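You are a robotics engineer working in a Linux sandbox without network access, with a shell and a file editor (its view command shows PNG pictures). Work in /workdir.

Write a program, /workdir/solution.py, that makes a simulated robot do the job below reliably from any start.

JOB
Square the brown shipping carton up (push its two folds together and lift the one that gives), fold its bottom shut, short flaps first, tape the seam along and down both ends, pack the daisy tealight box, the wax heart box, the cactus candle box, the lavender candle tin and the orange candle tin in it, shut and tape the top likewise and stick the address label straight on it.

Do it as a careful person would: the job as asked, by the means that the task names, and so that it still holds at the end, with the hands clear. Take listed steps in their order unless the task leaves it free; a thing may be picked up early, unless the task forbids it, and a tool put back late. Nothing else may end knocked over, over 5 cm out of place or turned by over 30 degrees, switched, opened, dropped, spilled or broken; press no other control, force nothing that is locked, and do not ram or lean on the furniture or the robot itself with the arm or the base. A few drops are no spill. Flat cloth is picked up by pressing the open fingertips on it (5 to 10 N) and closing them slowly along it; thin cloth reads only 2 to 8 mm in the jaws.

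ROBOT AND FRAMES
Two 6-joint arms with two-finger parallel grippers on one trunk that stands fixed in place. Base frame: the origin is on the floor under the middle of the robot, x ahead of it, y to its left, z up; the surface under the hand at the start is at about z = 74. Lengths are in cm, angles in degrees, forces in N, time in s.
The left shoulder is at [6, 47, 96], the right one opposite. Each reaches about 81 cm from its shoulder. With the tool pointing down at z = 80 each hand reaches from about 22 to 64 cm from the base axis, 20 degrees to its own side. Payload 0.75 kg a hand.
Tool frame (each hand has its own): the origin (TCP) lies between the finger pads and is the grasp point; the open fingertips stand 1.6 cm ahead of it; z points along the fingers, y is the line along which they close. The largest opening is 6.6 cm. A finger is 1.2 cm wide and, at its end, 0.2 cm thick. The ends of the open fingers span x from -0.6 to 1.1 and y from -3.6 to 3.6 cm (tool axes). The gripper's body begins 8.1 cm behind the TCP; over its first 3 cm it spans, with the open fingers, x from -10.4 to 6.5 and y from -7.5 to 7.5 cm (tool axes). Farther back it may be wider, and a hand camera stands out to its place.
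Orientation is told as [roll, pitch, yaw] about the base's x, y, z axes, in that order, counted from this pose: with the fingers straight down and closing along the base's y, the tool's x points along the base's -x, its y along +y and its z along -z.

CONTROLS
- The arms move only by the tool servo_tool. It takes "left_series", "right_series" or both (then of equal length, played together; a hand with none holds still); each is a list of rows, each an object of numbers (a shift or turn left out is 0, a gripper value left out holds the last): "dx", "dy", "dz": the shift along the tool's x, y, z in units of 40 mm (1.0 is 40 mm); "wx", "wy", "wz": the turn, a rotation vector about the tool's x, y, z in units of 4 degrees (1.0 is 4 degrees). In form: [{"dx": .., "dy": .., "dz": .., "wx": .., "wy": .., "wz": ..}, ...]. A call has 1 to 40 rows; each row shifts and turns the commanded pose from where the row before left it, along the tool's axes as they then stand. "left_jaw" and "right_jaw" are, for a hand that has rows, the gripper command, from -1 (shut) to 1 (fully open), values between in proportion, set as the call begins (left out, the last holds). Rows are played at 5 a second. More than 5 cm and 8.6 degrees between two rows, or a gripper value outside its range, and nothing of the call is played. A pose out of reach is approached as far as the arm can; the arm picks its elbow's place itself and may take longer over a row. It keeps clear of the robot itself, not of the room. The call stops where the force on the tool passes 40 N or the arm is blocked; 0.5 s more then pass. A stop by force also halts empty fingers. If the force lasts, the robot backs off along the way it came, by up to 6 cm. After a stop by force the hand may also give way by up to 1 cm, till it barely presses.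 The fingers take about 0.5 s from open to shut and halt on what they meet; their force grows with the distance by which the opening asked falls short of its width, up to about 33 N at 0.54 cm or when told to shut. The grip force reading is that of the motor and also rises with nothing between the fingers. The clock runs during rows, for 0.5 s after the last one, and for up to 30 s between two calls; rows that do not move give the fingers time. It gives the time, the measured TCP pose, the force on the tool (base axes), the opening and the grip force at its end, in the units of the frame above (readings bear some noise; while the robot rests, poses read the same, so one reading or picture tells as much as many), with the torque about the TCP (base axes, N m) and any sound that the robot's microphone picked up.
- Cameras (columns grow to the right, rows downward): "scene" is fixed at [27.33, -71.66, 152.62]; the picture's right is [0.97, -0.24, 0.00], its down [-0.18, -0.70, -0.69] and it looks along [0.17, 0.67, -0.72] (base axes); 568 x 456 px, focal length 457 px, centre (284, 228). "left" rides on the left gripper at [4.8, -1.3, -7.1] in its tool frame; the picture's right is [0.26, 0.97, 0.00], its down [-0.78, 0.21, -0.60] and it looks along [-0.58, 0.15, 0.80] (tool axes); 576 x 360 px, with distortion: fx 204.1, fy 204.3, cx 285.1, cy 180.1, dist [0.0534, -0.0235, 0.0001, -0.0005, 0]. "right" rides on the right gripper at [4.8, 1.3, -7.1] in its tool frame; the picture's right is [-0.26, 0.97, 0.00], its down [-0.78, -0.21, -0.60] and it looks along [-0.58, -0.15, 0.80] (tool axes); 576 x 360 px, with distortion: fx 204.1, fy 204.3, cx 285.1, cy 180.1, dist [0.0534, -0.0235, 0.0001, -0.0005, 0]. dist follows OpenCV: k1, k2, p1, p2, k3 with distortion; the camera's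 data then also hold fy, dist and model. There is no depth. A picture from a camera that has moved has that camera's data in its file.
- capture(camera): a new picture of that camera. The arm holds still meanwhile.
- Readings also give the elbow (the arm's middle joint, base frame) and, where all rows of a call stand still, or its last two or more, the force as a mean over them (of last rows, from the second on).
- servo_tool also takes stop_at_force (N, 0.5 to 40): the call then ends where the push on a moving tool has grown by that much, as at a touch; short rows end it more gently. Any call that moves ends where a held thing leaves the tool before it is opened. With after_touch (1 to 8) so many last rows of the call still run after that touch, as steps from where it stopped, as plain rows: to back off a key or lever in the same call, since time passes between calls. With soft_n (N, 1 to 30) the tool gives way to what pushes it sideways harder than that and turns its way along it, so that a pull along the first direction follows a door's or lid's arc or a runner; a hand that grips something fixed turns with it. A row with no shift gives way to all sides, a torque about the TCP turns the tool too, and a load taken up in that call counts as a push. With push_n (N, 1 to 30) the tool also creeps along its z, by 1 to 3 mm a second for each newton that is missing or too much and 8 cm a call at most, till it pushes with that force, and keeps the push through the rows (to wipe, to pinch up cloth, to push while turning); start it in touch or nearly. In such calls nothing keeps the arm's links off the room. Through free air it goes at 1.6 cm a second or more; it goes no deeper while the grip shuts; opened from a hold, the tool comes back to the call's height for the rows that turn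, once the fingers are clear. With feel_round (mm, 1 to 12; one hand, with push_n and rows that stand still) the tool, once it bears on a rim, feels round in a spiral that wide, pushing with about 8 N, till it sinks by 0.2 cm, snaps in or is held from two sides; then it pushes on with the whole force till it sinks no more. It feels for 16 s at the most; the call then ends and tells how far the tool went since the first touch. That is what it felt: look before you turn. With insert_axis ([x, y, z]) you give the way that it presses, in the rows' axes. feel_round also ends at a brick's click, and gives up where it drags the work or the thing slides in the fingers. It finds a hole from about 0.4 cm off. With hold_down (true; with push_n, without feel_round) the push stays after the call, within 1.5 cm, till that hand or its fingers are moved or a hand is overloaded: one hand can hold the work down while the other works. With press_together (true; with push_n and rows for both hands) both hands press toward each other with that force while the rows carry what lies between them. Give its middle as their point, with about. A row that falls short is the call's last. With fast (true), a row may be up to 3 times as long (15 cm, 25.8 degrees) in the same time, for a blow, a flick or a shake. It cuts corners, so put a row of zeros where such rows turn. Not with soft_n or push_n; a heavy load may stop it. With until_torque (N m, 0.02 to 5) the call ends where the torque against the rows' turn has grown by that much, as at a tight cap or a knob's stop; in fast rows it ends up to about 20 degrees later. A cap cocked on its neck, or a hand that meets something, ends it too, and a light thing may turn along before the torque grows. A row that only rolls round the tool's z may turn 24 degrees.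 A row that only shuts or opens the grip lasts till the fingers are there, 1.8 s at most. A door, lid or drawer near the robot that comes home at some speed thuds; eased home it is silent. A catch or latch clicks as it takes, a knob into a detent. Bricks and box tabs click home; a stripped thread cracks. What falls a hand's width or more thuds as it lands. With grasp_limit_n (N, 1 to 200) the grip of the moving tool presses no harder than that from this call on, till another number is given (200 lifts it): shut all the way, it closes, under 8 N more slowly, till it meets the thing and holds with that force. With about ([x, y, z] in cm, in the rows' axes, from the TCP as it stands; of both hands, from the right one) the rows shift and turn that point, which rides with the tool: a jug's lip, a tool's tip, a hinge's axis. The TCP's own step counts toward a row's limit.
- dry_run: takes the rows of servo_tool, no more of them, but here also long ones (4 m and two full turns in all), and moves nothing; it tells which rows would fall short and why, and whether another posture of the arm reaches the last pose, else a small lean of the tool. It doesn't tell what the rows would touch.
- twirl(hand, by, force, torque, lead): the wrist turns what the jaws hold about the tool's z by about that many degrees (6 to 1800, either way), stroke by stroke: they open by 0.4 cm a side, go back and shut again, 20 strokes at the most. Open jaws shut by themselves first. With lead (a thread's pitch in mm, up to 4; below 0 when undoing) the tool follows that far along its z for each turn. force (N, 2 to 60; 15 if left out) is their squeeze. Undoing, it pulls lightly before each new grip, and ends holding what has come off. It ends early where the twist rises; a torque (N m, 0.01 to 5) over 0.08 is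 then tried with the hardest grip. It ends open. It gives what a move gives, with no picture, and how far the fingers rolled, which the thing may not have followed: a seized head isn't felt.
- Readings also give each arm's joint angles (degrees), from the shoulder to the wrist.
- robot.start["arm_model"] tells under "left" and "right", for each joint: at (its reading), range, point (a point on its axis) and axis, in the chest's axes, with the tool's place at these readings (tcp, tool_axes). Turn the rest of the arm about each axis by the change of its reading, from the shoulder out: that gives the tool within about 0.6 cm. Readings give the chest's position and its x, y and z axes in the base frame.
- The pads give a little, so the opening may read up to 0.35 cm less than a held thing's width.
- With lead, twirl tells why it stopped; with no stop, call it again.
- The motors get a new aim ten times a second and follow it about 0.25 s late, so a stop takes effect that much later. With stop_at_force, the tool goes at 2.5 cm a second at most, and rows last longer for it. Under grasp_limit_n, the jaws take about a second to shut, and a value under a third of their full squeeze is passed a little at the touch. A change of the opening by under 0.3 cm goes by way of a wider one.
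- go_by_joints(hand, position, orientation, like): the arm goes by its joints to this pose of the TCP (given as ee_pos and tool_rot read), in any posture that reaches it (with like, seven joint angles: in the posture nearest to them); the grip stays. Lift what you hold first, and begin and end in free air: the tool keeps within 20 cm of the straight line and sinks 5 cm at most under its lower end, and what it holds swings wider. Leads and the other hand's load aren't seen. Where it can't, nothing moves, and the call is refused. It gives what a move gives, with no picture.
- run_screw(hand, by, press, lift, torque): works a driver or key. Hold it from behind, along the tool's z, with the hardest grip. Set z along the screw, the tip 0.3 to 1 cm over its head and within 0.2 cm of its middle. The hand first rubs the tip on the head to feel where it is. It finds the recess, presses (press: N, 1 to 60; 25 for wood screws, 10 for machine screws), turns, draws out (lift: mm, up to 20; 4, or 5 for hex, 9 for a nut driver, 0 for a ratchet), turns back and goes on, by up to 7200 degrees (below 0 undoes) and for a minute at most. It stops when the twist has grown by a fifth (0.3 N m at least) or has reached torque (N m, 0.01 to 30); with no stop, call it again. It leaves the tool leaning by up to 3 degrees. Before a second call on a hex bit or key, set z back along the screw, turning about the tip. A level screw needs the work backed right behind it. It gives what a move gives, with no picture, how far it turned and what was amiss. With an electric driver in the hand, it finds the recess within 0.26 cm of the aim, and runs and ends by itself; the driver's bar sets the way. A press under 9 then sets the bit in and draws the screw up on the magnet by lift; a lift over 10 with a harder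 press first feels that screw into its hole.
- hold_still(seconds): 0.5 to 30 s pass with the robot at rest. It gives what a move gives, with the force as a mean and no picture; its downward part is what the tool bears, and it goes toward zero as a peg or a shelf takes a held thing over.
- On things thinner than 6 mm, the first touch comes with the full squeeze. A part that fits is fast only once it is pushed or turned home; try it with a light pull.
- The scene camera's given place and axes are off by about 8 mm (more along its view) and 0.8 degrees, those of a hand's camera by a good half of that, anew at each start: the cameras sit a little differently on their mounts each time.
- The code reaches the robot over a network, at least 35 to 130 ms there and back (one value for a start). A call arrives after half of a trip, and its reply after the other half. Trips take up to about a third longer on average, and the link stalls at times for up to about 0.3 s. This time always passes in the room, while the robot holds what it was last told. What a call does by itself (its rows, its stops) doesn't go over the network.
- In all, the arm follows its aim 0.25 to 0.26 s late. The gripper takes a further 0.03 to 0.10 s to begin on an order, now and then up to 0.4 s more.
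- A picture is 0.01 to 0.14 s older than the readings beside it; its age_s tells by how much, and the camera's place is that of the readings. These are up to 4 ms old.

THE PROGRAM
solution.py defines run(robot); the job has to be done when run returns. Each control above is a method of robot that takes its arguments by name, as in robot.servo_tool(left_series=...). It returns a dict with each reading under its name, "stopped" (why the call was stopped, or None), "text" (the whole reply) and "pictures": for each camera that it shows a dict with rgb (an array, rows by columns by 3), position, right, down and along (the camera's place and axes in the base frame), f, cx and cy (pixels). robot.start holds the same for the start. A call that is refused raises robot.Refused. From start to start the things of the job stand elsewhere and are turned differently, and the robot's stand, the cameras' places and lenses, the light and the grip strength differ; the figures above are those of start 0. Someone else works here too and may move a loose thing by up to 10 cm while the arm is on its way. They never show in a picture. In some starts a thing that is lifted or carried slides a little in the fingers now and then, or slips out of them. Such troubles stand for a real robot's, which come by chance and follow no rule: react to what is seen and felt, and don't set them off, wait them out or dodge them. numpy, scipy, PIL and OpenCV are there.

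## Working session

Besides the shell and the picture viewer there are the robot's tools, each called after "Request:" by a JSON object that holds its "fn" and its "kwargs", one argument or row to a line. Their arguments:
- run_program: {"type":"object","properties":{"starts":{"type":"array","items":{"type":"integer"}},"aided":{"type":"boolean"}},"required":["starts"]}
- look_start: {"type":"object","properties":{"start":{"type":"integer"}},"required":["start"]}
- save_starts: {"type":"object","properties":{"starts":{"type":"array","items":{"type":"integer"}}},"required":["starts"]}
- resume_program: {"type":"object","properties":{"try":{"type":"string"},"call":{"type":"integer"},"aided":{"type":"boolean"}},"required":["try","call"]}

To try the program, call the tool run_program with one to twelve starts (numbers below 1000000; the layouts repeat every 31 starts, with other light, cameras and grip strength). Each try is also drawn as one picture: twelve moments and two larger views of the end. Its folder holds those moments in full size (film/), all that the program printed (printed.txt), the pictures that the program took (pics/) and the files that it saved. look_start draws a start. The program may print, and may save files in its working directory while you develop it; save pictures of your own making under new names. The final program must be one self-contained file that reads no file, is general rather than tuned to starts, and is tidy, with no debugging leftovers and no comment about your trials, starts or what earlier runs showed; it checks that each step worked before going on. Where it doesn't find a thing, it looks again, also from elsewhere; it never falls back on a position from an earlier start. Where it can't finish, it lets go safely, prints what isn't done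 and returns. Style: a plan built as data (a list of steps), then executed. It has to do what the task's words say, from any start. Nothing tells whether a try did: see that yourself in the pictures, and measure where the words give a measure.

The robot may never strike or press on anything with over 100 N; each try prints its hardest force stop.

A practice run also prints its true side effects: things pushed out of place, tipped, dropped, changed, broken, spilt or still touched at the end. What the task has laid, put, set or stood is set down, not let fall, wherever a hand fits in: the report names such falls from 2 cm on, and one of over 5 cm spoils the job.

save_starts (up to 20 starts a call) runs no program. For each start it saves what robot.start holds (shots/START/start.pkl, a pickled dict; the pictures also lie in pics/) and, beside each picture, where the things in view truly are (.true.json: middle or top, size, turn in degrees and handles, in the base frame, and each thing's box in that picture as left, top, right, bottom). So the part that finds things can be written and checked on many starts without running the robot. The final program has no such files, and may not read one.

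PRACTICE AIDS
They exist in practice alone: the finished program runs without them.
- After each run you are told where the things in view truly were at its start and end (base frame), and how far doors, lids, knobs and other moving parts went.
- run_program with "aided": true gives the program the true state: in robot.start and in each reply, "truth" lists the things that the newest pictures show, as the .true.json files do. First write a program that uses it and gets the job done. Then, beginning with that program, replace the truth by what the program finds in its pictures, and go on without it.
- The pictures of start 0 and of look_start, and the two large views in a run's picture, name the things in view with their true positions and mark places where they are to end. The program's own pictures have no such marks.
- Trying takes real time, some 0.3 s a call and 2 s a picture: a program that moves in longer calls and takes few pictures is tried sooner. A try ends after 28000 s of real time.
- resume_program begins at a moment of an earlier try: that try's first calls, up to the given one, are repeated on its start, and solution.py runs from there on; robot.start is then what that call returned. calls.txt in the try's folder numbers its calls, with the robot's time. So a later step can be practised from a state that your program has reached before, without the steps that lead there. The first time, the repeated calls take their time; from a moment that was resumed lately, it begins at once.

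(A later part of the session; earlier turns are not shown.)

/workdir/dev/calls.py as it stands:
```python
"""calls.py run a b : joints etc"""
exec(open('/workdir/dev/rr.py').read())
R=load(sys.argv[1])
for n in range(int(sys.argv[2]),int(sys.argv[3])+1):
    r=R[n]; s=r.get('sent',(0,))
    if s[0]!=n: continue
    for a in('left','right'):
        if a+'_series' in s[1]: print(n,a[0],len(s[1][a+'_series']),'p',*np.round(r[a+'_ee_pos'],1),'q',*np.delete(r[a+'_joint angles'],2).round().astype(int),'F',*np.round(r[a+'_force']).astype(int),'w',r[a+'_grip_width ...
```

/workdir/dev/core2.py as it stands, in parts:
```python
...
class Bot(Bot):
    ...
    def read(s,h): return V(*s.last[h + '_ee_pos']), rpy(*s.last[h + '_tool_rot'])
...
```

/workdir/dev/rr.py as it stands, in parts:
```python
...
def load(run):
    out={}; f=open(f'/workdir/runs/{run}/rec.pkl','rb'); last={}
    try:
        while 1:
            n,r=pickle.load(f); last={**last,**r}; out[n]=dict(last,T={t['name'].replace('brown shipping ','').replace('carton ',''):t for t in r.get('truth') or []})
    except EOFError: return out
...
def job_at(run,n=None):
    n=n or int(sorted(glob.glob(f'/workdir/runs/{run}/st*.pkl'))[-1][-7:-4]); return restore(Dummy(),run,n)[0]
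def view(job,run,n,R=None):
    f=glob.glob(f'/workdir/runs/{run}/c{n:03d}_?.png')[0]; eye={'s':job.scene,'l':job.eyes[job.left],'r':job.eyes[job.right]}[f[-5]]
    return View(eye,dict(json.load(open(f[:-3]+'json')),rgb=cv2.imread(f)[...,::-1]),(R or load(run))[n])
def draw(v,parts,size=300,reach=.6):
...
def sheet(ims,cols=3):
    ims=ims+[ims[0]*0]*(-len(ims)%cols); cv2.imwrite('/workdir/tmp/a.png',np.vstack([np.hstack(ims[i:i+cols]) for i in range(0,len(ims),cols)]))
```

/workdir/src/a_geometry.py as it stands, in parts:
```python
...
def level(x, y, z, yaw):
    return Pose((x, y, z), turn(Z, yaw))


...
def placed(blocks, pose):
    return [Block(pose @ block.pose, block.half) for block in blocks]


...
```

Request:
{"fn": "run_program", "kwargs": {
  "starts": [18,9,23,1,2,3,4,5],
  "aided": true
}}

```text
start 18: the program ran to its end; ended at 283 s after 150 calls; force stops 2, the hardest at 40 N; side effects: parcel front bottom is still touched; picture: runs/065_start18/film.png
truly, at the start (base frame, cm): brown shipping carton middle [39.7, -12.4, 74.2], turned -82.0 degrees; daisy tealight box middle [39.8, 20.1, 75.2], turned -25.0 degrees; brown shipping carton inside top [35.3, -13.1, 82.8], turned -82.0 degrees; wax heart box middle [28.7, 15.2, 75.3], turned -85.0 degrees; cactus candle box middle [30.0, 6.1, 76.0], turned -100.0 degrees; lavender candle tin middle [43.9, 6.1, 75.9], turned 92.0 degrees; orange candle tin middle [54.2, 25.0, 75.9], turned -9.0 degrees; address label middle [53.0, 10.6, 81.5], turned -80.0 degrees; brown shipping carton left bottom flap middle [30.3, -10.3, 74.9], turned to 0.0 degrees (shut 90.0, open 0.0); brown shipping carton front bottom flap middle [30.5, -13.8, 74.2], turned to 0.0 degrees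 (shut 90.0, open 0.0); brown shipping carton left wall middle [39.2, -9.0, 74.9], turned to 2.0 degrees (shut 90.0, open 0.0); brown shipping carton back bottom flap middle [33.0, -30.6, 75.2], turned to 0.0 degrees (shut 90.0, open 0.0); brown shipping carton back wall middle [42.2, -29.3, 75.2], turned to 178.0 degrees (shut 90.0, open 0.0); brown shipping carton left top flap middle [48.1, -7.7, 74.9], turned to 0.0 degrees (shut 90.0, open 0.0); label feeder middle [55.6, 11.0, 77.7], turned -80.0 degrees; brown shipping carton front top flap middle [49.0, -11.1, 74.2], turned to 0.0 degrees (shut 90.0, open 0.0)
truly, at the end (base frame, cm): brown shipping carton middle [33.2, -15.2, 79.2], turned -66.0 degrees; daisy tealight box middle [39.8, 20.1, 75.2], turned -25.0 degrees; brown shipping carton inside top [30.8, -20.2, 87.2], turned -66.0 degrees; wax heart box middle [28.7, 15.2, 75.3], turned -85.0 degrees; cactus candle box middle [30.0, 6.1, 76.0], turned -100.0 degrees; lavender candle tin middle [43.9, 6.1, 75.9], turned 91.0 degrees; orange candle tin middle [54.2, 25.0, 75.9], turned -9.0 degrees; address label middle [53.0, 10.6, 81.5], turned -80.0 degrees; brown shipping carton left bottom flap middle [24.1, -16.7, 84.7], turned to -0.7 degrees (shut 90.0, open 0.0); brown shipping carton left wall middle [32.3, -13.0, 84.4], turned to 23.9 degrees (shut 90.0, open 0.0); brown shipping carton front bottom flap middle [24.7, -19.1, 79.5], turned to 1.7 degrees (shut 90.0, open 0.0); brown shipping carton left top flap middle [40.5, -9.2, 84.2], turned to -0.0 degrees (shut 90.0, open 0.0); brown shipping carton front top flap middle [41.7, -11.3, 79.0], turned to 0.8 degrees (shut 90.0, open 0.0); brown shipping carton back wall middle [40.3,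 -30.8, 79.5], turned to 156.1 degrees (shut 90.0, open 0.0); brown shipping carton back top flap middle [48.9, -26.9, 79.3], turned to -0.5 degrees (shut 90.0, open 0.0); brown shipping carton back bottom flap middle [31.8, -34.7, 79.8], turned to -0.4 degrees (shut 90.0, open 0.0)
truly, parts that move: brown shipping carton left bottom flap turns from 90 (shut) to 0 (open) degrees: 0 at the start, -0.7 to 0 on the way, -0.7 at the end; brown shipping carton front bottom flap turns from 90 (shut) to 0 (open) degrees: 0 at the start, 0 to 1.7 on the way, 1.7 at the end; brown shipping carton left wall turns from 90 (shut) to 0 (open) degrees: 2 at the start, 2 to 39.6 on the way, 23.9 at the end; brown shipping carton back bottom flap turns from 90 (shut) to 0 (open) degrees: 0 at the start, -0.6 to 0 on the way, -0.4 at the end; brown shipping carton back wall turns from 90 (shut) to 0 (open) degrees: 178 at the start, 140.4 to 178 on the way, 156.1 at the end; brown shipping carton left top flap turns from 90 (shut) to 0 (open) degrees: 0 at the start, -0.1 to 0.1 on the way, -0 at the end; brown shipping carton front top flap turns from 90 (shut) to 0 (open) degrees: 0 at the start, 0 to 0.8 on the way, 0.8 at the end; brown shipping carton back top flap turns from 90 (shut) to 0 (open) degrees: 0 at the start, -0.5 to 0 on the way, -0.5 at the end

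start 9: the program ran to its end; ended at 527 s after 232 calls; force stops 1, the hardest at 40 N; side effects: none; picture: runs/065_start9/film.png
truly, at the start (base frame, cm): daisy tealight box middle [39.7, 15.6, 75.2], turned 93.0 degrees; brown shipping carton inside top [37.5, -24.8, 82.8], turned -74.0 degrees; wax heart box middle [30.1, 13.8, 75.3], turned -80.0 degrees; cactus candle box middle [31.2, 2.4, 76.0], turned -76.0 degrees; lavender candle tin middle [45.0, 0.9, 75.9], turned -30.0 degrees; orange candle tin middle [56.1, 13.6, 75.9], turned -94.0 degrees; address label middle [56.6, 1.5, 81.5], turned -91.0 degrees; brown shipping carton left bottom flap middle [32.2, -22.8, 74.9], turned to 0.0 degrees (shut 90.0, open 0.0); brown shipping carton left wall middle [40.8, -20.2, 74.9], turned to 2.0 degrees (shut 90.0, open 0.0); brown shipping carton front bottom flap middle [32.8, -26.2, 74.2], turned to 0.0 degrees (shut 90.0, open 0.0); brown shipping carton left top flap middle [49.4, -17.7, 74.9], turned to 0.0 degrees (shut 90.0, open 0.0); brown shipping carton front top flap middle [50.8, -20.9, 74.2], turned to 0.0 degrees (shut 90.0, open 0.0); brown shipping carton back bottom flap middle [37.6, -42.5, 75.2], turned to 0.0 degrees (shut 90.0, open 0.0); brown shipping carton back wall middle [46.6, -39.9, 75.2], turned to 178.0 degrees (shut 90.0, open 0.0); brown shipping carton right bottom flap middle [39.0, -45.8, 74.5], turned to -0.0 degrees (shut 90.0, open 0.0); brown shipping carton back top flap middle [55.6, -37.2, 75.2], turned to 0.0 degrees (shut 90.0, open 0.0)
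truly, at the end (base frame, cm): brown shipping carton middle [33.8, -22.8, 87.6], turned -52.0 degrees; daisy tealight box middle [39.7, 15.6, 75.2], turned 93.0 degrees; brown shipping carton inside top [40.6, -17.4, 92.1], turned -52.0 degrees; wax heart box middle [30.1, 13.8, 75.3], turned -80.0 degrees; cactus candle box middle [31.2, 2.4, 76.0], turned -76.0 degrees; lavender candle tin middle [49.4, 20.0, 75.9], turned -15.0 degrees; orange candle tin middle [56.1, 13.6, 75.9], turned -94.0 degrees; address label middle [56.6, 1.5, 81.5], turned -91.0 degrees; brown shipping carton right bottom flap middle [45.4, -23.5, 92.0], turned to 94.8 degrees (shut 90.0, open 0.0); brown shipping carton left wall middle [33.0, -7.8, 87.6], turned to 90.4 degrees (shut 90.0, open 0.0); brown shipping carton right wall middle [48.1, -26.9, 87.6], turned to 90.4 degrees (shut 90.0, open 0.0); brown shipping carton left bottom flap middle [35.7, -11.2, 92.0], turned to 94.7 degrees (shut 90.0, open 0.0); brown shipping carton front bottom flap middle [37.2, -20.1, 92.7], turned to 90.5 degrees (shut 90.0, open 0.0); brown shipping carton back bottom flap middle [43.9, -14.6, 92.7], turned to 90.5 degrees (shut 90.0, open 0.0); brown shipping carton left top flap middle [33.0, -7.8, 78.7], turned to 0.2 degrees (shut 90.0, open 0.0); brown shipping carton right top flap middle [48.1, -26.9, 78.7], turned to 0.5 degrees (shut 90.0, open 0.0)
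truly, parts that move: brown shipping carton left bottom flap turns from 90 (shut) to 0 (open) degrees: 0 at the start, 0 to 150.3 on the way, 94.7 at the end; brown shipping carton left wall turns from 90 (shut) to 0 (open) degrees: 2 at the start, 2 to 135 on the way, 90.4 at the end; brown shipping carton front bottom flap turns from 90 (shut) to 0 (open) degrees: 0 at the start, 0 to 90.6 on the way, 90.5 at the end; brown shipping carton left top flap turns from 90 (shut) to 0 (open) degrees: 0 at the start, 0 to 0.3 on the way, 0.2 at the end; brown shipping carton front top flap turns from 90 (shut) to 0 (open) degrees: 0 at the start, -0.4 to 4.3 on the way, 1.9 at the end; brown shipping carton back bottom flap turns from 90 (shut) to 0 (open) degrees: 0 at the start, 0 to 90.5 on the way, 90.5 at the end; brown shipping carton back wall turns from 90 (shut) to 0 (open) degrees: 178 at the start, 45 to 178 on the way, 89.6 at the end; brown shipping carton right bottom flap turns from 90 (shut) to 0 (open) degrees: -0 at the start, -0 to 155 on the way, 94.8 at the end

start 23: the program ran to its end; ended at 271 s after 155 calls; force stops 1, the hardest at 40 N; side effects: parcel front bottom is still touched; picture: runs/065_start23/film.png
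truly, at the start (base frame, cm): brown shipping carton middle [33.6, -16.0, 74.2], turned -75.0 degrees; daisy tealight box middle [36.7, 13.6, 75.2], turned 92.0 degrees; brown shipping carton inside top [29.3, -17.1, 82.8], turned -75.0 degrees; wax heart box middle [29.1, 18.8, 75.3], turned -86.0 degrees; cactus candle box middle [30.8, 4.1, 76.0], turned 165.0 degrees; lavender candle tin middle [39.9, 4.4, 75.9], turned 172.0 degrees; orange candle tin middle [51.8, 20.1, 75.9], turned 46.0 degrees; address label middle [49.1, 7.5, 81.5], turned -90.0 degrees; brown shipping carton back top flap middle [47.2, -29.9, 75.2], turned to 0.0 degrees (shut 90.0, open 0.0); brown shipping carton back wall middle [38.1, -32.3, 75.2], turned to 178.0 degrees (shut 90.0, open 0.0); brown shipping carton back bottom flap middle [29.1, -34.8, 75.2], turned to 0.0 degrees (shut 90.0, open 0.0); brown shipping carton front top flap middle [42.7, -13.5, 74.2], turned to 0.0 degrees (shut 90.0, open 0.0); brown shipping carton left top flap middle [41.4, -10.2, 74.9], turned to 0.0 degrees (shut 90.0, open 0.0); label feeder middle [51.7, 7.5, 77.7], turned -90.0 degrees; red tape gun middle [43.0, -54.8, 76.9], turned -12.0 degrees; brown shipping carton left wall middle [32.7, -12.6, 74.9], turned to 2.0 degrees (shut 90.0, open 0.0)
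truly, at the end (base frame, cm): brown shipping carton middle [32.6, -17.7, 79.6], turned -66.0 degrees; daisy tealight box middle [36.7, 13.6, 75.2], turned 92.0 degrees; brown shipping carton inside top [30.3, -23.0, 87.5], turned -66.0 degrees; wax heart box middle [29.1, 18.8, 75.3], turned -86.0 degrees; cactus candle box middle [42.4, 22.4, 76.0], turned -120.0 degrees; lavender candle tin middle [39.9, 4.4, 75.9], turned 172.0 degrees; orange candle tin middle [51.8, 20.1, 75.9], turned 46.0 degrees; address label middle [49.1, 7.5, 81.5], turned -90.0 degrees; brown shipping carton left wall middle [31.8, -15.7, 85.2], turned to 26.0 degrees (shut 90.0, open 0.0); brown shipping carton left bottom flap middle [23.6, -19.5, 85.4], turned to -0.3 degrees (shut 90.0, open 0.0); brown shipping carton left top flap middle [39.9, -11.9, 85.0], turned to 0.0 degrees (shut 90.0, open 0.0); brown shipping carton front bottom flap middle [24.1, -21.8, 79.9], turned to 1.7 degrees (shut 90.0, open 0.0); brown shipping carton back wall middle [39.9, -33.3, 79.9], turned to 154.0 degrees (shut 90.0, open 0.0); brown shipping carton back bottom flap middle [31.4, -37.2, 80.1], turned to 0.0 degrees (shut 90.0, open 0.0); brown shipping carton front top flap middle [41.1, -13.8, 79.4], turned to 0.5 degrees (shut 90.0, open 0.0); brown shipping carton back top flap middle [48.4, -29.3, 79.7], turned to -0.2 degrees (shut 90.0, open 0.0)
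truly, parts that move: brown shipping carton back top flap turns from 90 (shut) to 0 (open) degrees: 0 at the start, -0.2 to 0 on the way, -0.2 at the end; brown shipping carton back wall turns from 90 (shut) to 0 (open) degrees: 178 at the start, 141.7 to 178 on the way, 154 at the end; brown shipping carton back bottom flap turns from 90 (shut) to 0 (open) degrees: 0 at the start, 0 to 0 on the way, 0 at the end; brown shipping carton front top flap turns from 90 (shut) to 0 (open) degrees: 0 at the start, 0 to 0.6 on the way, 0.5 at the end; brown shipping carton left top flap turns from 90 (shut) to 0 (open) degrees: 0 at the start, 0 to 0 on the way, 0 at the end; brown shipping carton left wall turns from 90 (shut) to 0 (open) degrees: 2 at the start, 2 to 38.3 on the way, 26 at the end; brown shipping carton left bottom flap turns from 90 (shut) to 0 (open) degrees: 0 at the start, -0.3 to 0 on the way, -0.3 at the end; brown shipping carton front bottom flap turns from 90 (shut) to 0 (open) degrees: 0 at the start, -1.7 to 1.7 on the way, 1.7 at the end

start 1: the program ran to its end; ended at 227 s after 132 calls; force stops 0; side effects: none; picture: runs/065_start1/film.png
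truly, at the start (base frame, cm): brown shipping carton middle [44.2, -13.5, 74.2], turned -72.0 degrees; daisy tealight box middle [40.7, 21.4, 75.2], turned 111.0 degrees; brown shipping carton inside top [40.0, -14.9, 82.8], turned -72.0 degrees; wax heart box middle [30.5, 24.0, 75.3], turned 120.0 degrees; cactus candle box middle [30.5, 8.8, 76.0], turned -74.0 degrees; lavender candle tin middle [41.4, 10.2, 75.9], turned -99.0 degrees; orange candle tin middle [53.1, 23.6, 75.9], turned 91.0 degrees; address label middle [54.3, 11.8, 81.5], turned -83.0 degrees; brown shipping carton left bottom flap middle [34.6, -13.0, 74.9], turned to 0.0 degrees (shut 90.0, open 0.0); brown shipping carton front bottom flap middle [35.3, -16.4, 74.2], turned to 0.0 degrees (shut 90.0, open 0.0); brown shipping carton left wall middle [43.1, -10.2, 74.9], turned to 2.0 degrees (shut 90.0, open 0.0); label feeder middle [56.9, 12.1, 77.7], turned -83.0 degrees; brown shipping carton left top flap middle [51.7, -7.4, 74.9], turned to 0.0 degrees (shut 90.0, open 0.0); brown shipping carton front top flap middle [53.2, -10.6, 74.2], turned to 0.0 degrees (shut 90.0, open 0.0); brown shipping carton back bottom flap middle [40.6, -32.6, 75.2], turned to 0.0 degrees (shut 90.0, open 0.0); brown shipping carton back wall middle [49.5, -29.7, 75.2], turned to 178.0 degrees (shut 90.0, open 0.0)
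truly, at the end (base frame, cm): brown shipping carton middle [44.2, -13.5, 74.2], turned -72.0 degrees; daisy tealight box middle [40.7, 21.4, 75.2], turned 111.0 degrees; brown shipping carton inside top [40.0, -14.9, 82.8], turned -72.0 degrees; wax heart box middle [30.5, 24.0, 75.3], turned 120.0 degrees; cactus candle box middle [30.5, 8.8, 76.0], turned -74.0 degrees; lavender candle tin middle [41.0, 10.0, 75.9], turned -96.0 degrees; orange candle tin middle [53.1, 23.6, 75.9], turned 91.0 degrees; address label middle [56.6, 13.5, 81.5], turned -86.0 degrees; label feeder middle [56.9, 12.2, 77.7], turned -84.0 degrees; brown shipping carton left wall middle [43.1, -10.2, 74.9], turned to 2.0 degrees (shut 90.0, open 0.0); brown shipping carton front top flap middle [53.2, -10.6, 74.2], turned to 0.0 degrees (shut 90.0, open 0.0); brown shipping carton left top flap middle [51.7, -7.4, 74.9], turned to 0.0 degrees (shut 90.0, open 0.0); brown shipping carton back wall middle [49.5, -29.7, 75.2], turned to 178.0 degrees (shut 90.0, open 0.0); brown shipping carton back top flap middle [58.4, -26.8, 75.2], turned to 0.0 degrees (shut 90.0, open 0.0); brown shipping carton front bottom flap middle [35.3, -16.4, 74.2], turned to 0.0 degrees (shut 90.0, open 0.0); brown shipping carton left bottom flap middle [34.6, -13.0, 74.9], turned to 0.0 degrees (shut 90.0, open 0.0)
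truly, parts that move: brown shipping carton left bottom flap turns from 90 (shut) to 0 (open) degrees: 0 at the start, 0 to 0 on the way, 0 at the end; brown shipping carton front bottom flap turns from 90 (shut) to 0 (open) degrees: 0 at the start, 0 to 0 on the way, 0 at the end; brown shipping carton left wall turns from 90 (shut) to 0 (open) degrees: 2 at the start, 2 to 2 on the way, 2 at the end; brown shipping carton left top flap turns from 90 (shut) to 0 (open) degrees: 0 at the start, 0 to 0 on the way, 0 at the end; brown shipping carton front top flap turns from 90 (shut) to 0 (open) degrees: 0 at the start, 0 to 0 on the way, 0 at the end; brown shipping carton back bottom flap turns from 90 (shut) to 0 (open) degrees: 0 at the start, 0 to 0 on the way, 0 at the end; brown shipping carton back wall turns from 90 (shut) to 0 (open) degrees: 178 at the start, 178 to 178 on the way, 178 at the end; brown shipping carton back top flap turns from 90 (shut) to 0 (open) degrees: 0 at the start, 0 to 0 on the way, 0 at the end

start 2: the program ran to its end; ended at 248 s after 143 calls; force stops 1, the hardest at 40 N; side effects: parcel front bottom is still touched; picture: runs/065_start2/film.png
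truly, at the start (base frame, cm): brown shipping carton middle [37.9, -17.0, 74.2], turned -66.0 degrees; daisy tealight box middle [39.5, 12.3, 75.2], turned -99.0 degrees; brown shipping carton inside top [33.9, -18.8, 82.8], turned -66.0 degrees; wax heart box middle [29.9, 15.2, 75.3], turned -34.0 degrees; cactus candle box middle [29.3, 6.4, 76.0], turned -87.0 degrees; lavender candle tin middle [47.9, 6.3, 75.9], turned -117.0 degrees; orange candle tin middle [47.6, 17.8, 75.9], turned -172.0 degrees; address label middle [59.6, 8.3, 81.5], turned -102.0 degrees; brown shipping carton left wall middle [36.5, -13.8, 74.9], turned to 2.0 degrees (shut 90.0, open 0.0); brown shipping carton left bottom flap middle [28.3, -17.5, 74.9], turned to 0.0 degrees (shut 90.0, open 0.0); brown shipping carton front bottom flap middle [29.4, -20.9, 74.2], turned to 0.0 degrees (shut 90.0, open 0.0); brown shipping carton back wall middle [44.9, -32.5, 75.2], turned to 178.0 degrees (shut 90.0, open 0.0); brown shipping carton back bottom flap middle [36.4, -36.3, 75.2], turned to 0.0 degrees (shut 90.0, open 0.0); brown shipping carton left top flap middle [44.7, -10.1, 74.9], turned to 0.0 degrees (shut 90.0, open 0.0); brown shipping carton front top flap middle [46.5, -13.1, 74.2], turned to 0.0 degrees (shut 90.0, open 0.0); brown shipping carton right wall middle [46.4, -35.7, 74.5], turned to 2.0 degrees (shut 90.0, open 0.0)
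truly, at the end (base frame, cm): brown shipping carton middle [33.1, -17.2, 79.2], turned -61.0 degrees; daisy tealight box middle [39.5, 12.3, 75.2], turned -99.0 degrees; brown shipping carton inside top [31.3, -21.8, 87.6], turned -61.0 degrees; wax heart box middle [29.9, 15.2, 75.3], turned -34.0 degrees; cactus candle box middle [29.3, 6.4, 76.0], turned -87.0 degrees; lavender candle tin middle [47.9, 6.3, 75.9], turned -117.0 degrees; orange candle tin middle [47.6, 17.8, 75.9], turned -172.0 degrees; address label middle [59.6, 8.3, 81.5], turned -102.0 degrees; brown shipping carton left wall middle [32.0, -14.7, 83.8], turned to 20.5 degrees (shut 90.0, open 0.0); brown shipping carton left top flap middle [39.7, -10.2, 83.2], turned to 0.1 degrees (shut 90.0, open 0.0); brown shipping carton left bottom flap middle [24.3, -19.3, 84.4], turned to -0.5 degrees (shut 90.0, open 0.0); brown shipping carton front top flap middle [41.2, -12.4, 78.6], turned to 0.1 degrees (shut 90.0, open 0.0); brown shipping carton front bottom flap middle [25.1, -22.0, 79.9], turned to 1.7 degrees (shut 90.0, open 0.0); brown shipping carton back wall middle [41.8, -31.9, 79.5], turned to 159.5 degrees (shut 90.0, open 0.0); brown shipping carton back top flap middle [49.9, -27.2, 78.9], turned to -0.5 degrees (shut 90.0, open 0.0); brown shipping carton back bottom flap middle [33.8, -36.7, 80.1], turned to -0.4 degrees (shut 90.0, open 0.0)
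truly, parts that move: brown shipping carton left wall turns from 90 (shut) to 0 (open) degrees: 2 at the start, 2 to 40.8 on the way, 20.5 at the end; brown shipping carton left bottom flap turns from 90 (shut) to 0 (open) degrees: 0 at the start, -0.6 to 0 on the way, -0.5 at the end; brown shipping carton front bottom flap turns from 90 (shut) to 0 (open) degrees: 0 at the start, 0 to 1.7 on the way, 1.7 at the end; brown shipping carton back wall turns from 90 (shut) to 0 (open) degrees: 178 at the start, 139.2 to 178 on the way, 159.5 at the end; brown shipping carton back bottom flap turns from 90 (shut) to 0 (open) degrees: 0 at the start, -0.4 to 0 on the way, -0.4 at the end; brown shipping carton left top flap turns from 90 (shut) to 0 (open) degrees: 0 at the start, 0 to 0.1 on the way, 0.1 at the end; brown shipping carton front top flap turns from 90 (shut) to 0 (open) degrees: 0 at the start, 0 to 0.1 on the way, 0.1 at the end; brown shipping carton right wall turns from 90 (shut) to 0 (open) degrees: 2 at the start, 2 to 40.8 on the way, 20.1 at the end

start 3: the program ran to its end; ended at 272 s after 126 calls; force stops 2, the hardest at 42 N; side effects: none; picture: runs/065_start3/film.png
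truly, at the start (base frame, cm): brown shipping carton middle [49.8, -2.7, 74.2], turned -79.0 degrees; daisy tealight box middle [49.2, 28.1, 75.2], turned -32.0 degrees; brown shipping carton inside top [45.4, -3.5, 82.8], turned -79.0 degrees; wax heart box middle [37.0, 28.3, 75.3], turned 90.0 degrees; cactus candle box middle [40.9, 14.6, 76.0], turned 174.0 degrees; lavender candle tin middle [52.3, 18.1, 75.9], turned -145.0 degrees; orange candle tin middle [63.7, 30.6, 75.9], turned 106.0 degrees; address label middle [64.4, 18.6, 81.5], turned -105.0 degrees; brown shipping carton left bottom flap middle [40.3, -0.9, 74.9], turned to 0.0 degrees (shut 90.0, open 0.0); brown shipping carton front bottom flap middle [40.6, -4.4, 74.2], turned to 0.0 degrees (shut 90.0, open 0.0); brown shipping carton left wall middle [49.2, 0.8, 74.9], turned to 2.0 degrees (shut 90.0, open 0.0); brown shipping carton back bottom flap middle [43.7, -21.1, 75.2], turned to 0.0 degrees (shut 90.0, open 0.0); brown shipping carton right bottom flap middle [44.7, -24.5, 74.5], turned to -0.0 degrees (shut 90.0, open 0.0); brown shipping carton back wall middle [52.9, -19.4, 75.2], turned to 178.0 degrees (shut 90.0, open 0.0); brown shipping carton left top flap middle [58.0, 2.4, 74.9], turned to 0.0 degrees (shut 90.0, open 0.0); brown shipping carton front top flap middle [59.0, -1.0, 74.2], turned to 0.0 degrees (shut 90.0, open 0.0)
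truly, at the end (base frame, cm): brown shipping carton middle [39.8, 1.6, 74.2], turned -67.0 degrees; daisy tealight box middle [49.2, 28.1, 75.2], turned -32.0 degrees; brown shipping carton inside top [35.7, -0.1, 82.8], turned -67.0 degrees; wax heart box middle [37.0, 28.3, 75.3], turned 90.0 degrees; cactus candle box middle [43.8, 20.4, 76.0], turned 150.0 degrees; lavender candle tin middle [52.3, 18.1, 75.9], turned -145.0 degrees; orange candle tin middle [63.7, 30.6, 75.9], turned 106.0 degrees; address label middle [64.4, 18.6, 81.5], turned -105.0 degrees; label feeder middle [66.9, 17.9, 77.7], turned -105.0 degrees; brown shipping carton left top flap middle [46.6, 8.7, 77.0], turned to 0.5 degrees (shut 90.0, open 0.0); brown shipping carton front top flap middle [48.5, 5.3, 74.2], turned to 0.0 degrees (shut 90.0, open 0.0); brown shipping carton left wall middle [38.3, 5.2, 77.0], turned to 16.7 degrees (shut 90.0, open 0.0); brown shipping carton back top flap middle [54.8, -9.7, 79.5], turned to -0.2 degrees (shut 90.0, open 0.0); brown shipping carton back bottom flap middle [37.5, -17.0, 79.5], turned to -0.0 degrees (shut 90.0, open 0.0); brown shipping carton back wall middle [46.2, -13.4, 79.5], turned to 163.3 degrees (shut 90.0, open 0.0); brown shipping carton right top flap middle [56.0, -13.5, 76.7], turned to 0.6 degrees (shut 90.0, open 0.0)
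truly, parts that move: brown shipping carton left bottom flap turns from 90 (shut) to 0 (open) degrees: 0 at the start, 0 to 0.4 on the way, 0.4 at the end; brown shipping carton front bottom flap turns from 90 (shut) to 0 (open) degrees: 0 at the start, 0 to 0.5 on the way, 0.4 at the end; brown shipping carton left wall turns from 90 (shut) to 0 (open) degrees: 2 at the start, 2 to 47.3 on the way, 16.7 at the end; brown shipping carton back bottom flap turns from 90 (shut) to 0 (open) degrees: 0 at the start, 0 to 0 on the way, -0 at the end; brown shipping carton right bottom flap turns from 90 (shut) to 0 (open) degrees: -0 at the start, -0 to 1 on the way, 0.8 at the end; brown shipping carton back wall turns from 90 (shut) to 0 (open) degrees: 178 at the start, 132.7 to 178 on the way, 163.3 at the end; brown shipping carton left top flap turns from 90 (shut) to 0 (open) degrees: 0 at the start, 0 to 0.5 on the way, 0.5 at the end; brown shipping carton front top flap turns from 90 (shut) to 0 (open) degrees: 0 at the start, -0.2 to 0.1 on the way, 0 at the end

start 4: the program ran to its end; ended at 383 s after 211 calls; force stops 1, the hardest at 40 N; side effects: none; picture: runs/065_start4/film.png
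truly, at the start (base frame, cm): brown shipping carton middle [41.4, -9.0, 74.2], turned -90.0 degrees; daisy tealight box middle [45.7, 24.0, 75.2], turned -33.0 degrees; brown shipping carton inside top [36.9, -9.0, 82.8], turned -90.0 degrees; wax heart box middle [33.9, 23.8, 75.3], turned -17.0 degrees; cactus candle box middle [36.0, 11.4, 76.0], turned -90.0 degrees; lavender candle tin middle [45.3, 10.8, 75.9], turned 19.0 degrees; orange candle tin middle [62.4, 26.6, 75.9], turned -16.0 degrees; address label middle [57.6, 14.6, 81.5], turned -102.0 degrees; brown shipping carton front bottom flap middle [32.0, -9.0, 74.2], turned to 0.0 degrees (shut 90.0, open 0.0); brown shipping carton left bottom flap middle [32.4, -5.5, 74.9], turned to 0.0 degrees (shut 90.0, open 0.0); brown shipping carton left wall middle [41.4, -5.5, 74.9], turned to 2.0 degrees (shut 90.0, open 0.0); brown shipping carton back bottom flap middle [32.0, -26.0, 75.2], turned to 0.0 degrees (shut 90.0, open 0.0); brown shipping carton back wall middle [41.4, -26.0, 75.2], turned to 178.0 degrees (shut 90.0, open 0.0); label feeder middle [60.1, 14.1, 77.7], turned -102.0 degrees; brown shipping carton right bottom flap middle [32.4, -29.5, 74.5], turned to -0.0 degrees (shut 90.0, open 0.0); brown shipping carton right wall middle [41.3, -29.6, 74.5], turned to 2.0 degrees (shut 90.0, open 0.0)
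truly, at the end (base frame, cm): brown shipping carton middle [39.1, -4.3, 74.2], turned -95.0 degrees; daisy tealight box middle [45.7, 24.0, 75.2], turned -33.0 degrees; brown shipping carton inside top [34.6, -3.9, 82.8], turned -95.0 degrees; wax heart box middle [33.9, 23.8, 75.3], turned -17.0 degrees; cactus candle box middle [29.4, 16.0, 76.0], turned -30.0 degrees; lavender candle tin middle [51.9, 14.7, 75.9], turned -125.0 degrees; orange candle tin middle [62.4, 26.6, 75.9], turned -16.0 degrees; address label middle [57.6, 14.6, 81.5], turned -102.0 degrees; brown shipping carton left bottom flap middle [30.5, 0.4, 77.0], turned to 0.4 degrees (shut 90.0, open 0.0); brown shipping carton back wall middle [37.7, -20.5, 79.5], turned to 163.2 degrees (shut 90.0, open 0.0); brown shipping carton left wall middle [39.4, -0.4, 77.0], turned to 16.8 degrees (shut 90.0, open 0.0); brown shipping carton back bottom flap middle [28.4, -19.7, 79.5], turned to 0.0 degrees (shut 90.0, open 0.0); brown shipping carton back top flap middle [47.1, -21.3, 79.5], turned to -0.0 degrees (shut 90.0, open 0.0); brown shipping carton front bottom flap middle [29.7, -3.5, 74.2], turned to 0.0 degrees (shut 90.0, open 0.0); brown shipping carton right wall middle [37.4, -24.4, 76.6], turned to 16.8 degrees (shut 90.0, open 0.0); brown shipping carton right bottom flap middle [28.4, -23.6, 76.7], turned to 0.9 degrees (shut 90.0, open 0.0)
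truly, parts that move: brown shipping carton front bottom flap turns from 90 (shut) to 0 (open) degrees: 0 at the start, 0 to 0.1 on the way, 0 at the end; brown shipping carton left bottom flap turns from 90 (shut) to 0 (open) degrees: 0 at the start, 0 to 0.4 on the way, 0.4 at the end; brown shipping carton left wall turns from 90 (shut) to 0 (open) degrees: 2 at the start, 2 to 38.9 on the way, 16.8 at the end; brown shipping carton back bottom flap turns from 90 (shut) to 0 (open) degrees: 0 at the start, 0 to 0 on the way, 0 at the end; brown shipping carton back wall turns from 90 (shut) to 0 (open) degrees: 178 at the start, 141.1 to 178 on the way, 163.2 at the end; brown shipping carton right bottom flap turns from 90 (shut) to 0 (open) degrees: -0 at the start, -0 to 0.9 on the way, 0.9 at the end; brown shipping carton right wall turns from 90 (shut) to 0 (open) degrees: 2 at the start, 2 to 16.8 on the way, 16.8 at the end; brown shipping carton back top flap turns from 90 (shut) to 0 (open) degrees: 0 at the start, 0 to 0 on the way, -0 at the end

start 5: the program ran to its end; ended at 526 s after 243 calls; force stops 1, the hardest at 40 N; side effects: none; picture: runs/065_start5/film.png
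truly, at the start (base frame, cm): brown shipping carton middle [49.1, -11.4, 74.2], turned -95.0 degrees; daisy tealight box middle [51.1, 17.7, 75.2], turned 110.0 degrees; brown shipping carton inside top [44.7, -11.0, 82.8], turned -95.0 degrees; wax heart box middle [39.2, 19.6, 75.3], turned 85.0 degrees; cactus candle box middle [40.7, 11.1, 76.0], turned 176.0 degrees; lavender candle tin middle [32.8, -4.4, 75.9], turned -4.0 degrees; orange candle tin middle [68.5, 21.3, 75.9], turned 46.0 degrees; address label middle [62.6, 7.5, 81.5], turned -72.0 degrees; brown shipping carton left bottom flap middle [40.5, -7.1, 74.9], turned to 0.0 degrees (shut 90.0, open 0.0); brown shipping carton front bottom flap middle [39.8, -10.5, 74.2], turned to 0.0 degrees (shut 90.0, open 0.0); brown shipping carton back bottom flap middle [38.1, -27.5, 75.2], turned to 0.0 degrees (shut 90.0, open 0.0); brown shipping carton left wall middle [49.4, -7.9, 74.9], turned to 2.0 degrees (shut 90.0, open 0.0); brown shipping carton right bottom flap middle [38.2, -31.0, 74.5], turned to -0.0 degrees (shut 90.0, open 0.0); brown shipping carton back wall middle [47.5, -28.4, 75.2], turned to 178.0 degrees (shut 90.0, open 0.0); brown shipping carton right wall middle [47.1, -31.9, 74.5], turned to 2.0 degrees (shut 90.0, open 0.0); brown shipping carton left top flap middle [58.4, -8.8, 74.9], turned to 0.0 degrees (shut 90.0, open 0.0)
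truly, at the end (base frame, cm): brown shipping carton middle [34.4, -22.5, 87.6], turned -52.0 degrees; daisy tealight box middle [51.1, 17.7, 75.2], turned 110.0 degrees; brown shipping carton inside top [41.2, -17.2, 92.1], turned -52.0 degrees; wax heart box middle [39.2, 19.6, 75.3], turned 85.0 degrees; cactus candle box middle [45.3, 11.6, 76.0], turned -60.0 degrees; orange candle tin middle [68.5, 21.3, 75.9], turned 46.0 degrees; address label middle [62.6, 7.5, 81.5], turned -72.0 degrees; brown shipping carton right bottom flap middle [46.0, -23.4, 92.3], turned to 90.8 degrees (shut 90.0, open 0.0); brown shipping carton left wall middle [33.7, -7.6, 87.6], turned to 90.2 degrees (shut 90.0, open 0.0); brown shipping carton right wall middle [48.7, -26.8, 87.6], turned to 90.2 degrees (shut 90.0, open 0.0); brown shipping carton left bottom flap middle [36.4, -11.0, 92.2], turned to 91.0 degrees (shut 90.0, open 0.0); brown shipping carton front bottom flap middle [37.8, -19.9, 92.7], turned to 90.3 degrees (shut 90.0, open 0.0); brown shipping carton back bottom flap middle [44.6, -14.5, 92.7], turned to 90.3 degrees (shut 90.0, open 0.0); brown shipping carton left top flap middle [33.7, -7.6, 78.7], turned to 0.4 degrees (shut 90.0, open 0.0); brown shipping carton right top flap middle [48.6, -26.8, 78.7], turned to 0.7 degrees (shut 90.0, open 0.0); brown shipping carton back wall middle [48.0, -11.8, 87.6], turned to 89.8 degrees (shut 90.0, open 0.0)
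truly, parts that move: brown shipping carton left bottom flap turns from 90 (shut) to 0 (open) degrees: 0 at the start, 0 to 150.1 on the way, 91 at the end; brown shipping carton front bottom flap turns from 90 (shut) to 0 (open) degrees: 0 at the start, 0 to 90.3 on the way, 90.3 at the end; brown shipping carton back bottom flap turns from 90 (shut) to 0 (open) degrees: 0 at the start, 0 to 90.3 on the way, 90.3 at the end; brown shipping carton left wall turns from 90 (shut) to 0 (open) degrees: 2 at the start, 2 to 135 on the way, 90.2 at the end; brown shipping carton right bottom flap turns from 90 (shut) to 0 (open) degrees: -0 at the start, -0 to 146.7 on the way, 90.8 at the end; brown shipping carton back wall turns from 90 (shut) to 0 (open) degrees: 178 at the start, 45 to 178 on the way, 89.8 at the end; brown shipping carton right wall turns from 90 (shut) to 0 (open) degrees: 2 at the start, 2 to 135 on the way, 90.2 at the end; brown shipping carton left top flap turns from 90 (shut) to 0 (open) degrees: 0 at the start, 0 to 0.5 on the way, 0.4 at the end
```

```bash
cd /workdir && dev/tr
```

```text
#### runs/065_start1
  [34 t=98.7 step 1:] #56 !!TROUBLE the label feeder is not to be seen ['survey_table', 'find'] d=[-0 0.1 0] dyaw=0 tilt 0 lW 2 B:0,?,0,? T:0,?,0,0
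  [34 t=98.7 step 1:] #83 !!TROUBLE the label feeder is not to be seen ['take_stock', 'survey_table', 'find'] d=[-0 0.1 0] dyaw=0 tilt 0 lW 2 B:0,?,0,? T:0,?,0,0
  [34 t=98.7 step 1:] #105 !!TROUBLE the label feeder is not to be seen ['survey_table', 'find'] d=[-0 0.1 0] dyaw=0 tilt 0 lW 2 B:0,?,0,? T:0,?,0,0
  [34 t=98.7 step 1:] #132 !!TROUBLE the label feeder is not to be seen ['take_stock', 'survey_table', 'find'] d=[-0 0.1 0] dyaw=0 tilt 0 lW 2 B:0,?,0,? T:0,?,0,0
FAILED find the things on the table
wall 206 cpu 19
#### runs/065_start18
  [48 t=110.2 step 4:]  TEXT 57 ['stopped in row 4 (left hand): the force on the tool passed its limit at 40 N (the readings are from after the stop); the commanded pose is now the measured one']
  [48 t=110.2 step 4:] #58 !!TROUBLE a move ended early: stopped in row 4 (left hand): the force on the tool passed its limit at 40 N (the readings are from after the stop); the commanded pose is now the measured one ['square_up', 't
  [74 t=156.9 step 3:] #85 !!TROUBLE the carton has been moved ['slide_flat_carton', 'confirm_carton'] d=[0.8 -0.4 -2.2] dyaw=1 tilt 0 lW 11 B:0,?,1,-1 T:0,?,0,-0
  [122 t=234.0 step 4:]  TEXT 131 ['stopped in row 3 (left hand): the force on the tool passed its limit at 40 N (the readings are from after the stop); the commanded pose is now the measured one']
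  [122 t=234.0 step 4:] #132 !!TROUBLE a move ended early: stopped in row 3 (left hand): the force on the tool passed its limit at 40 N (the readings are from after the stop); the commanded pose is now the measured one ['square_up', '
  [122 t=234.0 step 4:] #150 !!TROUBLE the carton is not to be seen in the shape that it should have ['take_stock', 'survey_carton'] d=[0.4 3 5] dyaw=19 tilt 24 lW 24 B:-1,?,2,0 T:0,?,1,-0
FAILED make room for the carton
wall 252 cpu 25
#### runs/065_start2
  [51 t=121.6 step 4:]  TEXT 60 ['stopped in row 3 (left hand): the force on the tool passed its limit at 40 N (the readings are from after the stop); the commanded pose is now the measured one']
  [51 t=121.6 step 4:] #61 !!TROUBLE a move ended early: stopped in row 3 (left hand): the force on the tool passed its limit at 40 N (the readings are from after the stop); the commanded pose is now the measured one ['square_up', 't
  [51 t=121.6 step 4:] #79 !!TROUBLE the carton is not to be seen in the shape that it should have ['take_stock', 'survey_carton'] d=[1.9 4.6 5] dyaw=5 tilt 21 lW 20 B:-1,?,2,0 T:0,?,0,-0
  [79 t=167.8 step 3:] #95 !!TROUBLE the carton is not to be seen in the shape that it should have ['slide_flat_carton', 'survey_carton'] d=[1.9 4.6 5] dyaw=5 tilt 21 lW 20 B:-1,?,2,0 T:0,?,0,-0
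  [79 t=167.8 step 3:] #111 !!TROUBLE the carton is not to be seen in the shape that it should have ['take_stock', 'survey_carton'] d=[1.9 4.5 5] dyaw=5 tilt 21 lW 20 B:-1,?,2,0 T:0,?,0,-0
  [111 t=207.2 step 3:] #127 !!TROUBLE the carton is not to be seen in the shape that it should have ['slide_flat_carton', 'survey_carton'] d=[1.9 4.5 5] dyaw=5 tilt 21 lW 20 B:-1,?,2,0 T:0,?,0,-0
  [111 t=207.2 step 3:] #143 !!TROUBLE the carton is not to be seen in the shape that it should have ['take_stock', 'survey_carton'] d=[1.9 4.5 5] dyaw=5 tilt 21 lW 20 B:0,?,2,0 T:0,?,0,-0
FAILED make room for the carton
wall 241 cpu 26
#### runs/065_start23
  [63 t=143.8 step 4:]  TEXT 72 ['stopped in row 3 (left hand): the force on the tool passed its limit at 40 N (the readings are from after the stop); the commanded pose is now the measured one']
  [63 t=143.8 step 4:] #73 !!TROUBLE a move ended early: stopped in row 3 (left hand): the force on the tool passed its limit at 40 N (the readings are from after the stop); the commanded pose is now the measured one ['square_up', 't
  [63 t=143.8 step 4:] #91 !!TROUBLE the carton is not to be seen in the shape that it should have ['take_stock', 'survey_carton'] d=[-1.1 1.5 5.4] dyaw=10 tilt 26 lW 26 B:0,?,2,0 T:0,?,0,-0
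  [91 t=189.2 step 3:] #107 !!TROUBLE the carton is not to be seen in the shape that it should have ['slide_flat_carton', 'survey_carton'] d=[-1.1 1.5 5.4] dyaw=9 tilt 26 lW 26 B:0,?,2,0 T:0,?,0,-0
  [91 t=189.2 step 3:] #123 !!TROUBLE the carton is not to be seen in the shape that it should have ['take_stock', 'survey_carton'] d=[-1.1 1.5 5.4] dyaw=9 tilt 26 lW 26 B:0,?,2,0 T:0,?,0,-0
  [123 t=229.5 step 3:] #139 !!TROUBLE the carton is not to be seen in the shape that it should have ['slide_flat_carton', 'survey_carton'] d=[-1.1 1.4 5.4] dyaw=9 tilt 26 lW 26 B:0,?,2,0 T:0,?,0,-0
  [123 t=229.5 step 3:] #155 !!TROUBLE the carton is not to be seen in the shape that it should have ['take_stock', 'survey_carton'] d=[-1.1 1.4 5.4] dyaw=9 tilt 26 lW 26 B:0,?,2,0 T:0,?,0,-0
FAILED make room for the carton
wall 273 cpu 27
#### runs/065_start3
  [64 t=155.8 step 4:]  TEXT 73 ['stopped in row 3 (left hand): the force on the tool passed its limit at 40 N (the readings are from after the stop); the commanded pose is now the measured one']
  [64 t=155.8 step 4:] #74 !!TROUBLE a move ended early: stopped in row 3 (left hand): the force on the tool passed its limit at 40 N (the readings are from after the stop); the commanded pose is now the measured one ['square_up', 't
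  [64 t=155.8 step 4:]  TEXT 76 ['heard: thud']
  [100 t=219.2 step 4:]  TEXT 109 ['stopped in row 3 (left hand): the force on the tool passed its limit at 42 N (the readings are from after the stop); the commanded pose is now the measured one']
  [100 t=219.2 step 4:] #110 !!TROUBLE a move ended early: stopped in row 3 (left hand): the force on the tool passed its limit at 42 N (the readings are from after the stop); the commanded pose is now the measured one ['square_up', '
FAILED make room for the carton
wall 231 cpu 21
#### runs/065_start4
  [77 t=170.7 step 4:]  TEXT 86 ['stopped in row 4 (left hand): the force on the tool passed its limit at 40 N (the readings are from after the stop); the commanded pose is now the measured one']
  [77 t=170.7 step 4:] #87 !!TROUBLE a move ended early: stopped in row 4 (left hand): the force on the tool passed its limit at 40 N (the readings are from after the stop); the commanded pose is now the measured one ['square_up', 't
  [77 t=170.7 step 4:]  TEXT 89 ['heard: thud']
  [108 t=225.0 step 3:] #124 !!TROUBLE the carton is not to be seen in the shape that it should have ['slide_flat_carton', 'survey_carton'] d=[-0.7 -0.3 -4] dyaw=-1 tilt 0 lW 17 rW 17 B:0,?,0,0 T:0,?,?,-0
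  [179 t=342.2 step 3:] #195 !!TROUBLE the carton is not to be seen in the shape that it should have ['slide_flat_carton', 'survey_carton'] d=[-0.8 -0.3 -4.1] dyaw=-1 tilt 0 lW 17 rW 17 B:0,1,0,0 T:?,?,?,-0
  [179 t=342.2 step 3:] #211 !!TROUBLE the carton is not to be seen in the shape that it should have ['take_stock', 'survey_carton'] d=[-0.8 -0.3 -4.1] dyaw=-1 tilt 0 lW 17 rW 17 B:0,1,0,0 T:?,?,?,-0
FAILED make room for the carton
wall 335 cpu 37
#### runs/065_start5
  [77 t=173.1 step 4:]  TEXT 86 ['stopped in row 3 (left hand): the force on the tool passed its limit at 40 N (the readings are from after the stop); the commanded pose is now the measured one']
  [77 t=173.1 step 4:] #87 !!TROUBLE a move ended early: stopped in row 3 (left hand): the force on the tool passed its limit at 40 N (the readings are from after the stop); the commanded pose is now the measured one ['square_up', 't
  [77 t=173.1 step 4:]  TEXT 89 ['heard: thud']
FINISHED
wall 507 cpu 33
#### runs/065_start9
  [78 t=185.1 step 4:]  TEXT 87 ['stopped in row 3 (left hand): the force on the tool passed its limit at 40 N (the readings are from after the stop); the commanded pose is now the measured one']
  [78 t=185.1 step 4:] #88 !!TROUBLE a move ended early: stopped in row 3 (left hand): the force on the tool passed its limit at 40 N (the readings are from after the stop); the commanded pose is now the measured one ['square_up', 't
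  [78 t=185.1 step 4:]  TEXT 91 ['heard: thud']
FINISHED
wall 480 cpu 32
```

```bash
cd /workdir && python3 dev/calls.py 065_start2 57 60;python3 dev/calls.py 065_start3 70 72 | grep " l "; python3 dev/calls.py 063_start22 70 75 | grep " l ";  grep -a popped runs/065_start[23]/log.txt | cut -c1-200
```

```text
57 l 8 p 32.2 -3.9 75.6 q 62 45 86 4 21 85 F -7 15 14 w 0.01
57 r 8 p 50.4 -45.0 75.6 q 2 37 96 0 47 65 F 3 0 5 w 6.58
58 l 25 p 32.1 -3.8 75.5 q 62 45 87 5 20 84 F 1 1 9 w 0.01
58 r 25 p 49.3 -42.4 78.8 q 6 32 98 0 50 68 F 13 -10 -4 w 6.58
59 l 18 p 32.0 -3.7 75.6 q 62 44 89 5 16 83 F 3 -5 -1 w 0.01
59 r 18 p 48.0 -40.0 85.1 q 9 24 98 0 59 72 F 3 -7 -3 w 6.58
60 l 40 p 32.2 -4.1 75.5 q 62 45 87 5 18 83 F 3 -5 5 w 0.01
60 r 40 p 48.1 -40.2 85.5 q 9 23 98 0 59 72 F -1 -2 1 w 6.58
70 l 7 p 47.4 11.1 75.6 q 34 45 85 34 36 21 F -15 13 16 w 0.0
71 l 26 p 47.3 11.1 75.6 q 34 45 86 36 36 19 F 9 8 12 w 0.0
72 l 18 p 47.2 11.0 75.6 q 33 45 88 42 34 13 F 6 6 4 w 0.0
70 l 8 p 42.8 13.2 75.3 q 34 40 97 41 33 -2 F -11 16 25 w 0.0
71 l 24 p 42.7 12.2 75.2 q 35 40 97 43 33 -4 F 4 14 14 w 0.0
72 l 18 p 42.7 12.3 75.2 q 34 41 98 50 32 -11 F 2 10 14 w 0.0
73 l 40 p 42.8 8.2 87.9 q 34 28 96 57 42 -9 F 0 2 -7 w 0.0
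74 l 40 p 43.1 6.3 90.9 q 36 28 91 52 44 -1 F 1 5 -5 w 0.0
75 l 4 p 43.1 6.3 90.9 q 36 28 91 52 44 -1 F 1 4 -7 w 0.0
runs/065_start2/log.txt:#59 popped d=[1.9 0.2 0. ] dyaw=-0 tilt 0 lW 36 rW 36 B:0,-0,?,0 T:0,?,0,? lag [-0.2  0.5 -0.2] [-0.6  0.5  0.2]
runs/065_start3/log.txt:#72 popped d=[ 0.9  0.4 -0. ] dyaw=1 tilt 0 lW 39 B:0,-0,0,0 T:0,?,0,? lag [-0.2  0.1  0. ] [0.1 0.6 0.8]
runs/065_start3/log.txt:#108 popped d=[ 0.8  0.7 -3.9] dyaw=1 tilt 3 lW 47 B:0,1,0,-0 T:0,?,0,? lag [-0.1 -0.1  0. ] [-0.7  1.8  0.5]
```

```bash
cd /workdir && grep -a "find label" runs/065_start1/log.txt | head -8; grep -a -h "find label" runs/06[35]_start*/log.txt | awk '{print $(NF-1),$NF}' | tr '\n' ';'; python3 - <<'E'
exec(open('/workdir/dev/rr.py').read())
run='065_start1'; job=job_at(run,34); R=load(run)
ns=sorted(int(f[-9:-6]) for f in glob.glob(f'/workdir/runs/{run}/c*.png')); ns=[n for n in ns if 37<n<50]; print(ns)
job.feeder.pose=level(54.3,11.8,81.5,7)
sheet([draw(view(job,run,n,R),[(placed(b,job.feeder.pose),p) for b,p in job.feeder.parts],200) for n in ns[:6]])
E
```

```text
   find label  [56.4 13.7] 4 [0.07 0.03 0.54] 0.4 0.94
   find label  [56.6 13.3] -5 [0.15 0.1  1.5 ] 0.29 0.83
   find label  [56.6  9.8] 66 [0.16 0.13 1.77] 0.09 0.81
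   find label  [56.4 13.6] 2 [0.09 0.07 1.13] 0.4 0.96
   find label  [56.5 13.7] 4 [0.08 0.06 0.86] 0.4 0.94
   find label  [56.5 13.8] 4 [0.07 0.04 0.64] 0.43 0.87
   find label  [52.   8.3] 51 [0.16 0.15 1.78] 0.13 0.72
   find label  [55.9 10. ] 70 [0.14 0.13 1.53] 0.11 0.93
0.78 1.0;0.84 1.0;0.8 1.0;0.81 1.0;0.8 1.0;0.81 1.0;0.83 1.0;0.82 1.0;0.81 0.96;0.89 1.0;0.7 1.0;0.13 0.89;0.7 1.0;0.77 1.0;0.79 1.0;0.78 1.0;0.82 1.0;0.71 1.0;0.78 1.0;0.77 1.0;0.78 1.0;0.8 1.0;0.92 1.0;0.79 1.0;0.4 0.94;0.29 0.83;0.09 0.81;0.4 0.96;0.4 0.94;0.43 0.87;0.13 0.72;0.11 0.93;0.42 0.96;0.36 0.83;0.21 0.83;0.13 0.79;0.1 0.87;0.3 0.83;0.42 0.96;0.17 0.9;0.26 0.85;0.1 0.81;0.32 0.83;0.36 0.83;0.81 1.0;0.85 1.0;0.67 1.0;0.77 1.0;0.77 1.0;0.88 1.0;0.73 1.0;0.72 1.0;0.8 1.0;0.79 1.0;0.78 1.0;0.83 1.0;0.82 1.0;0.69 1.0;0.78 1.0;[39, 41, 43, 45, 46, 48, 49]
```

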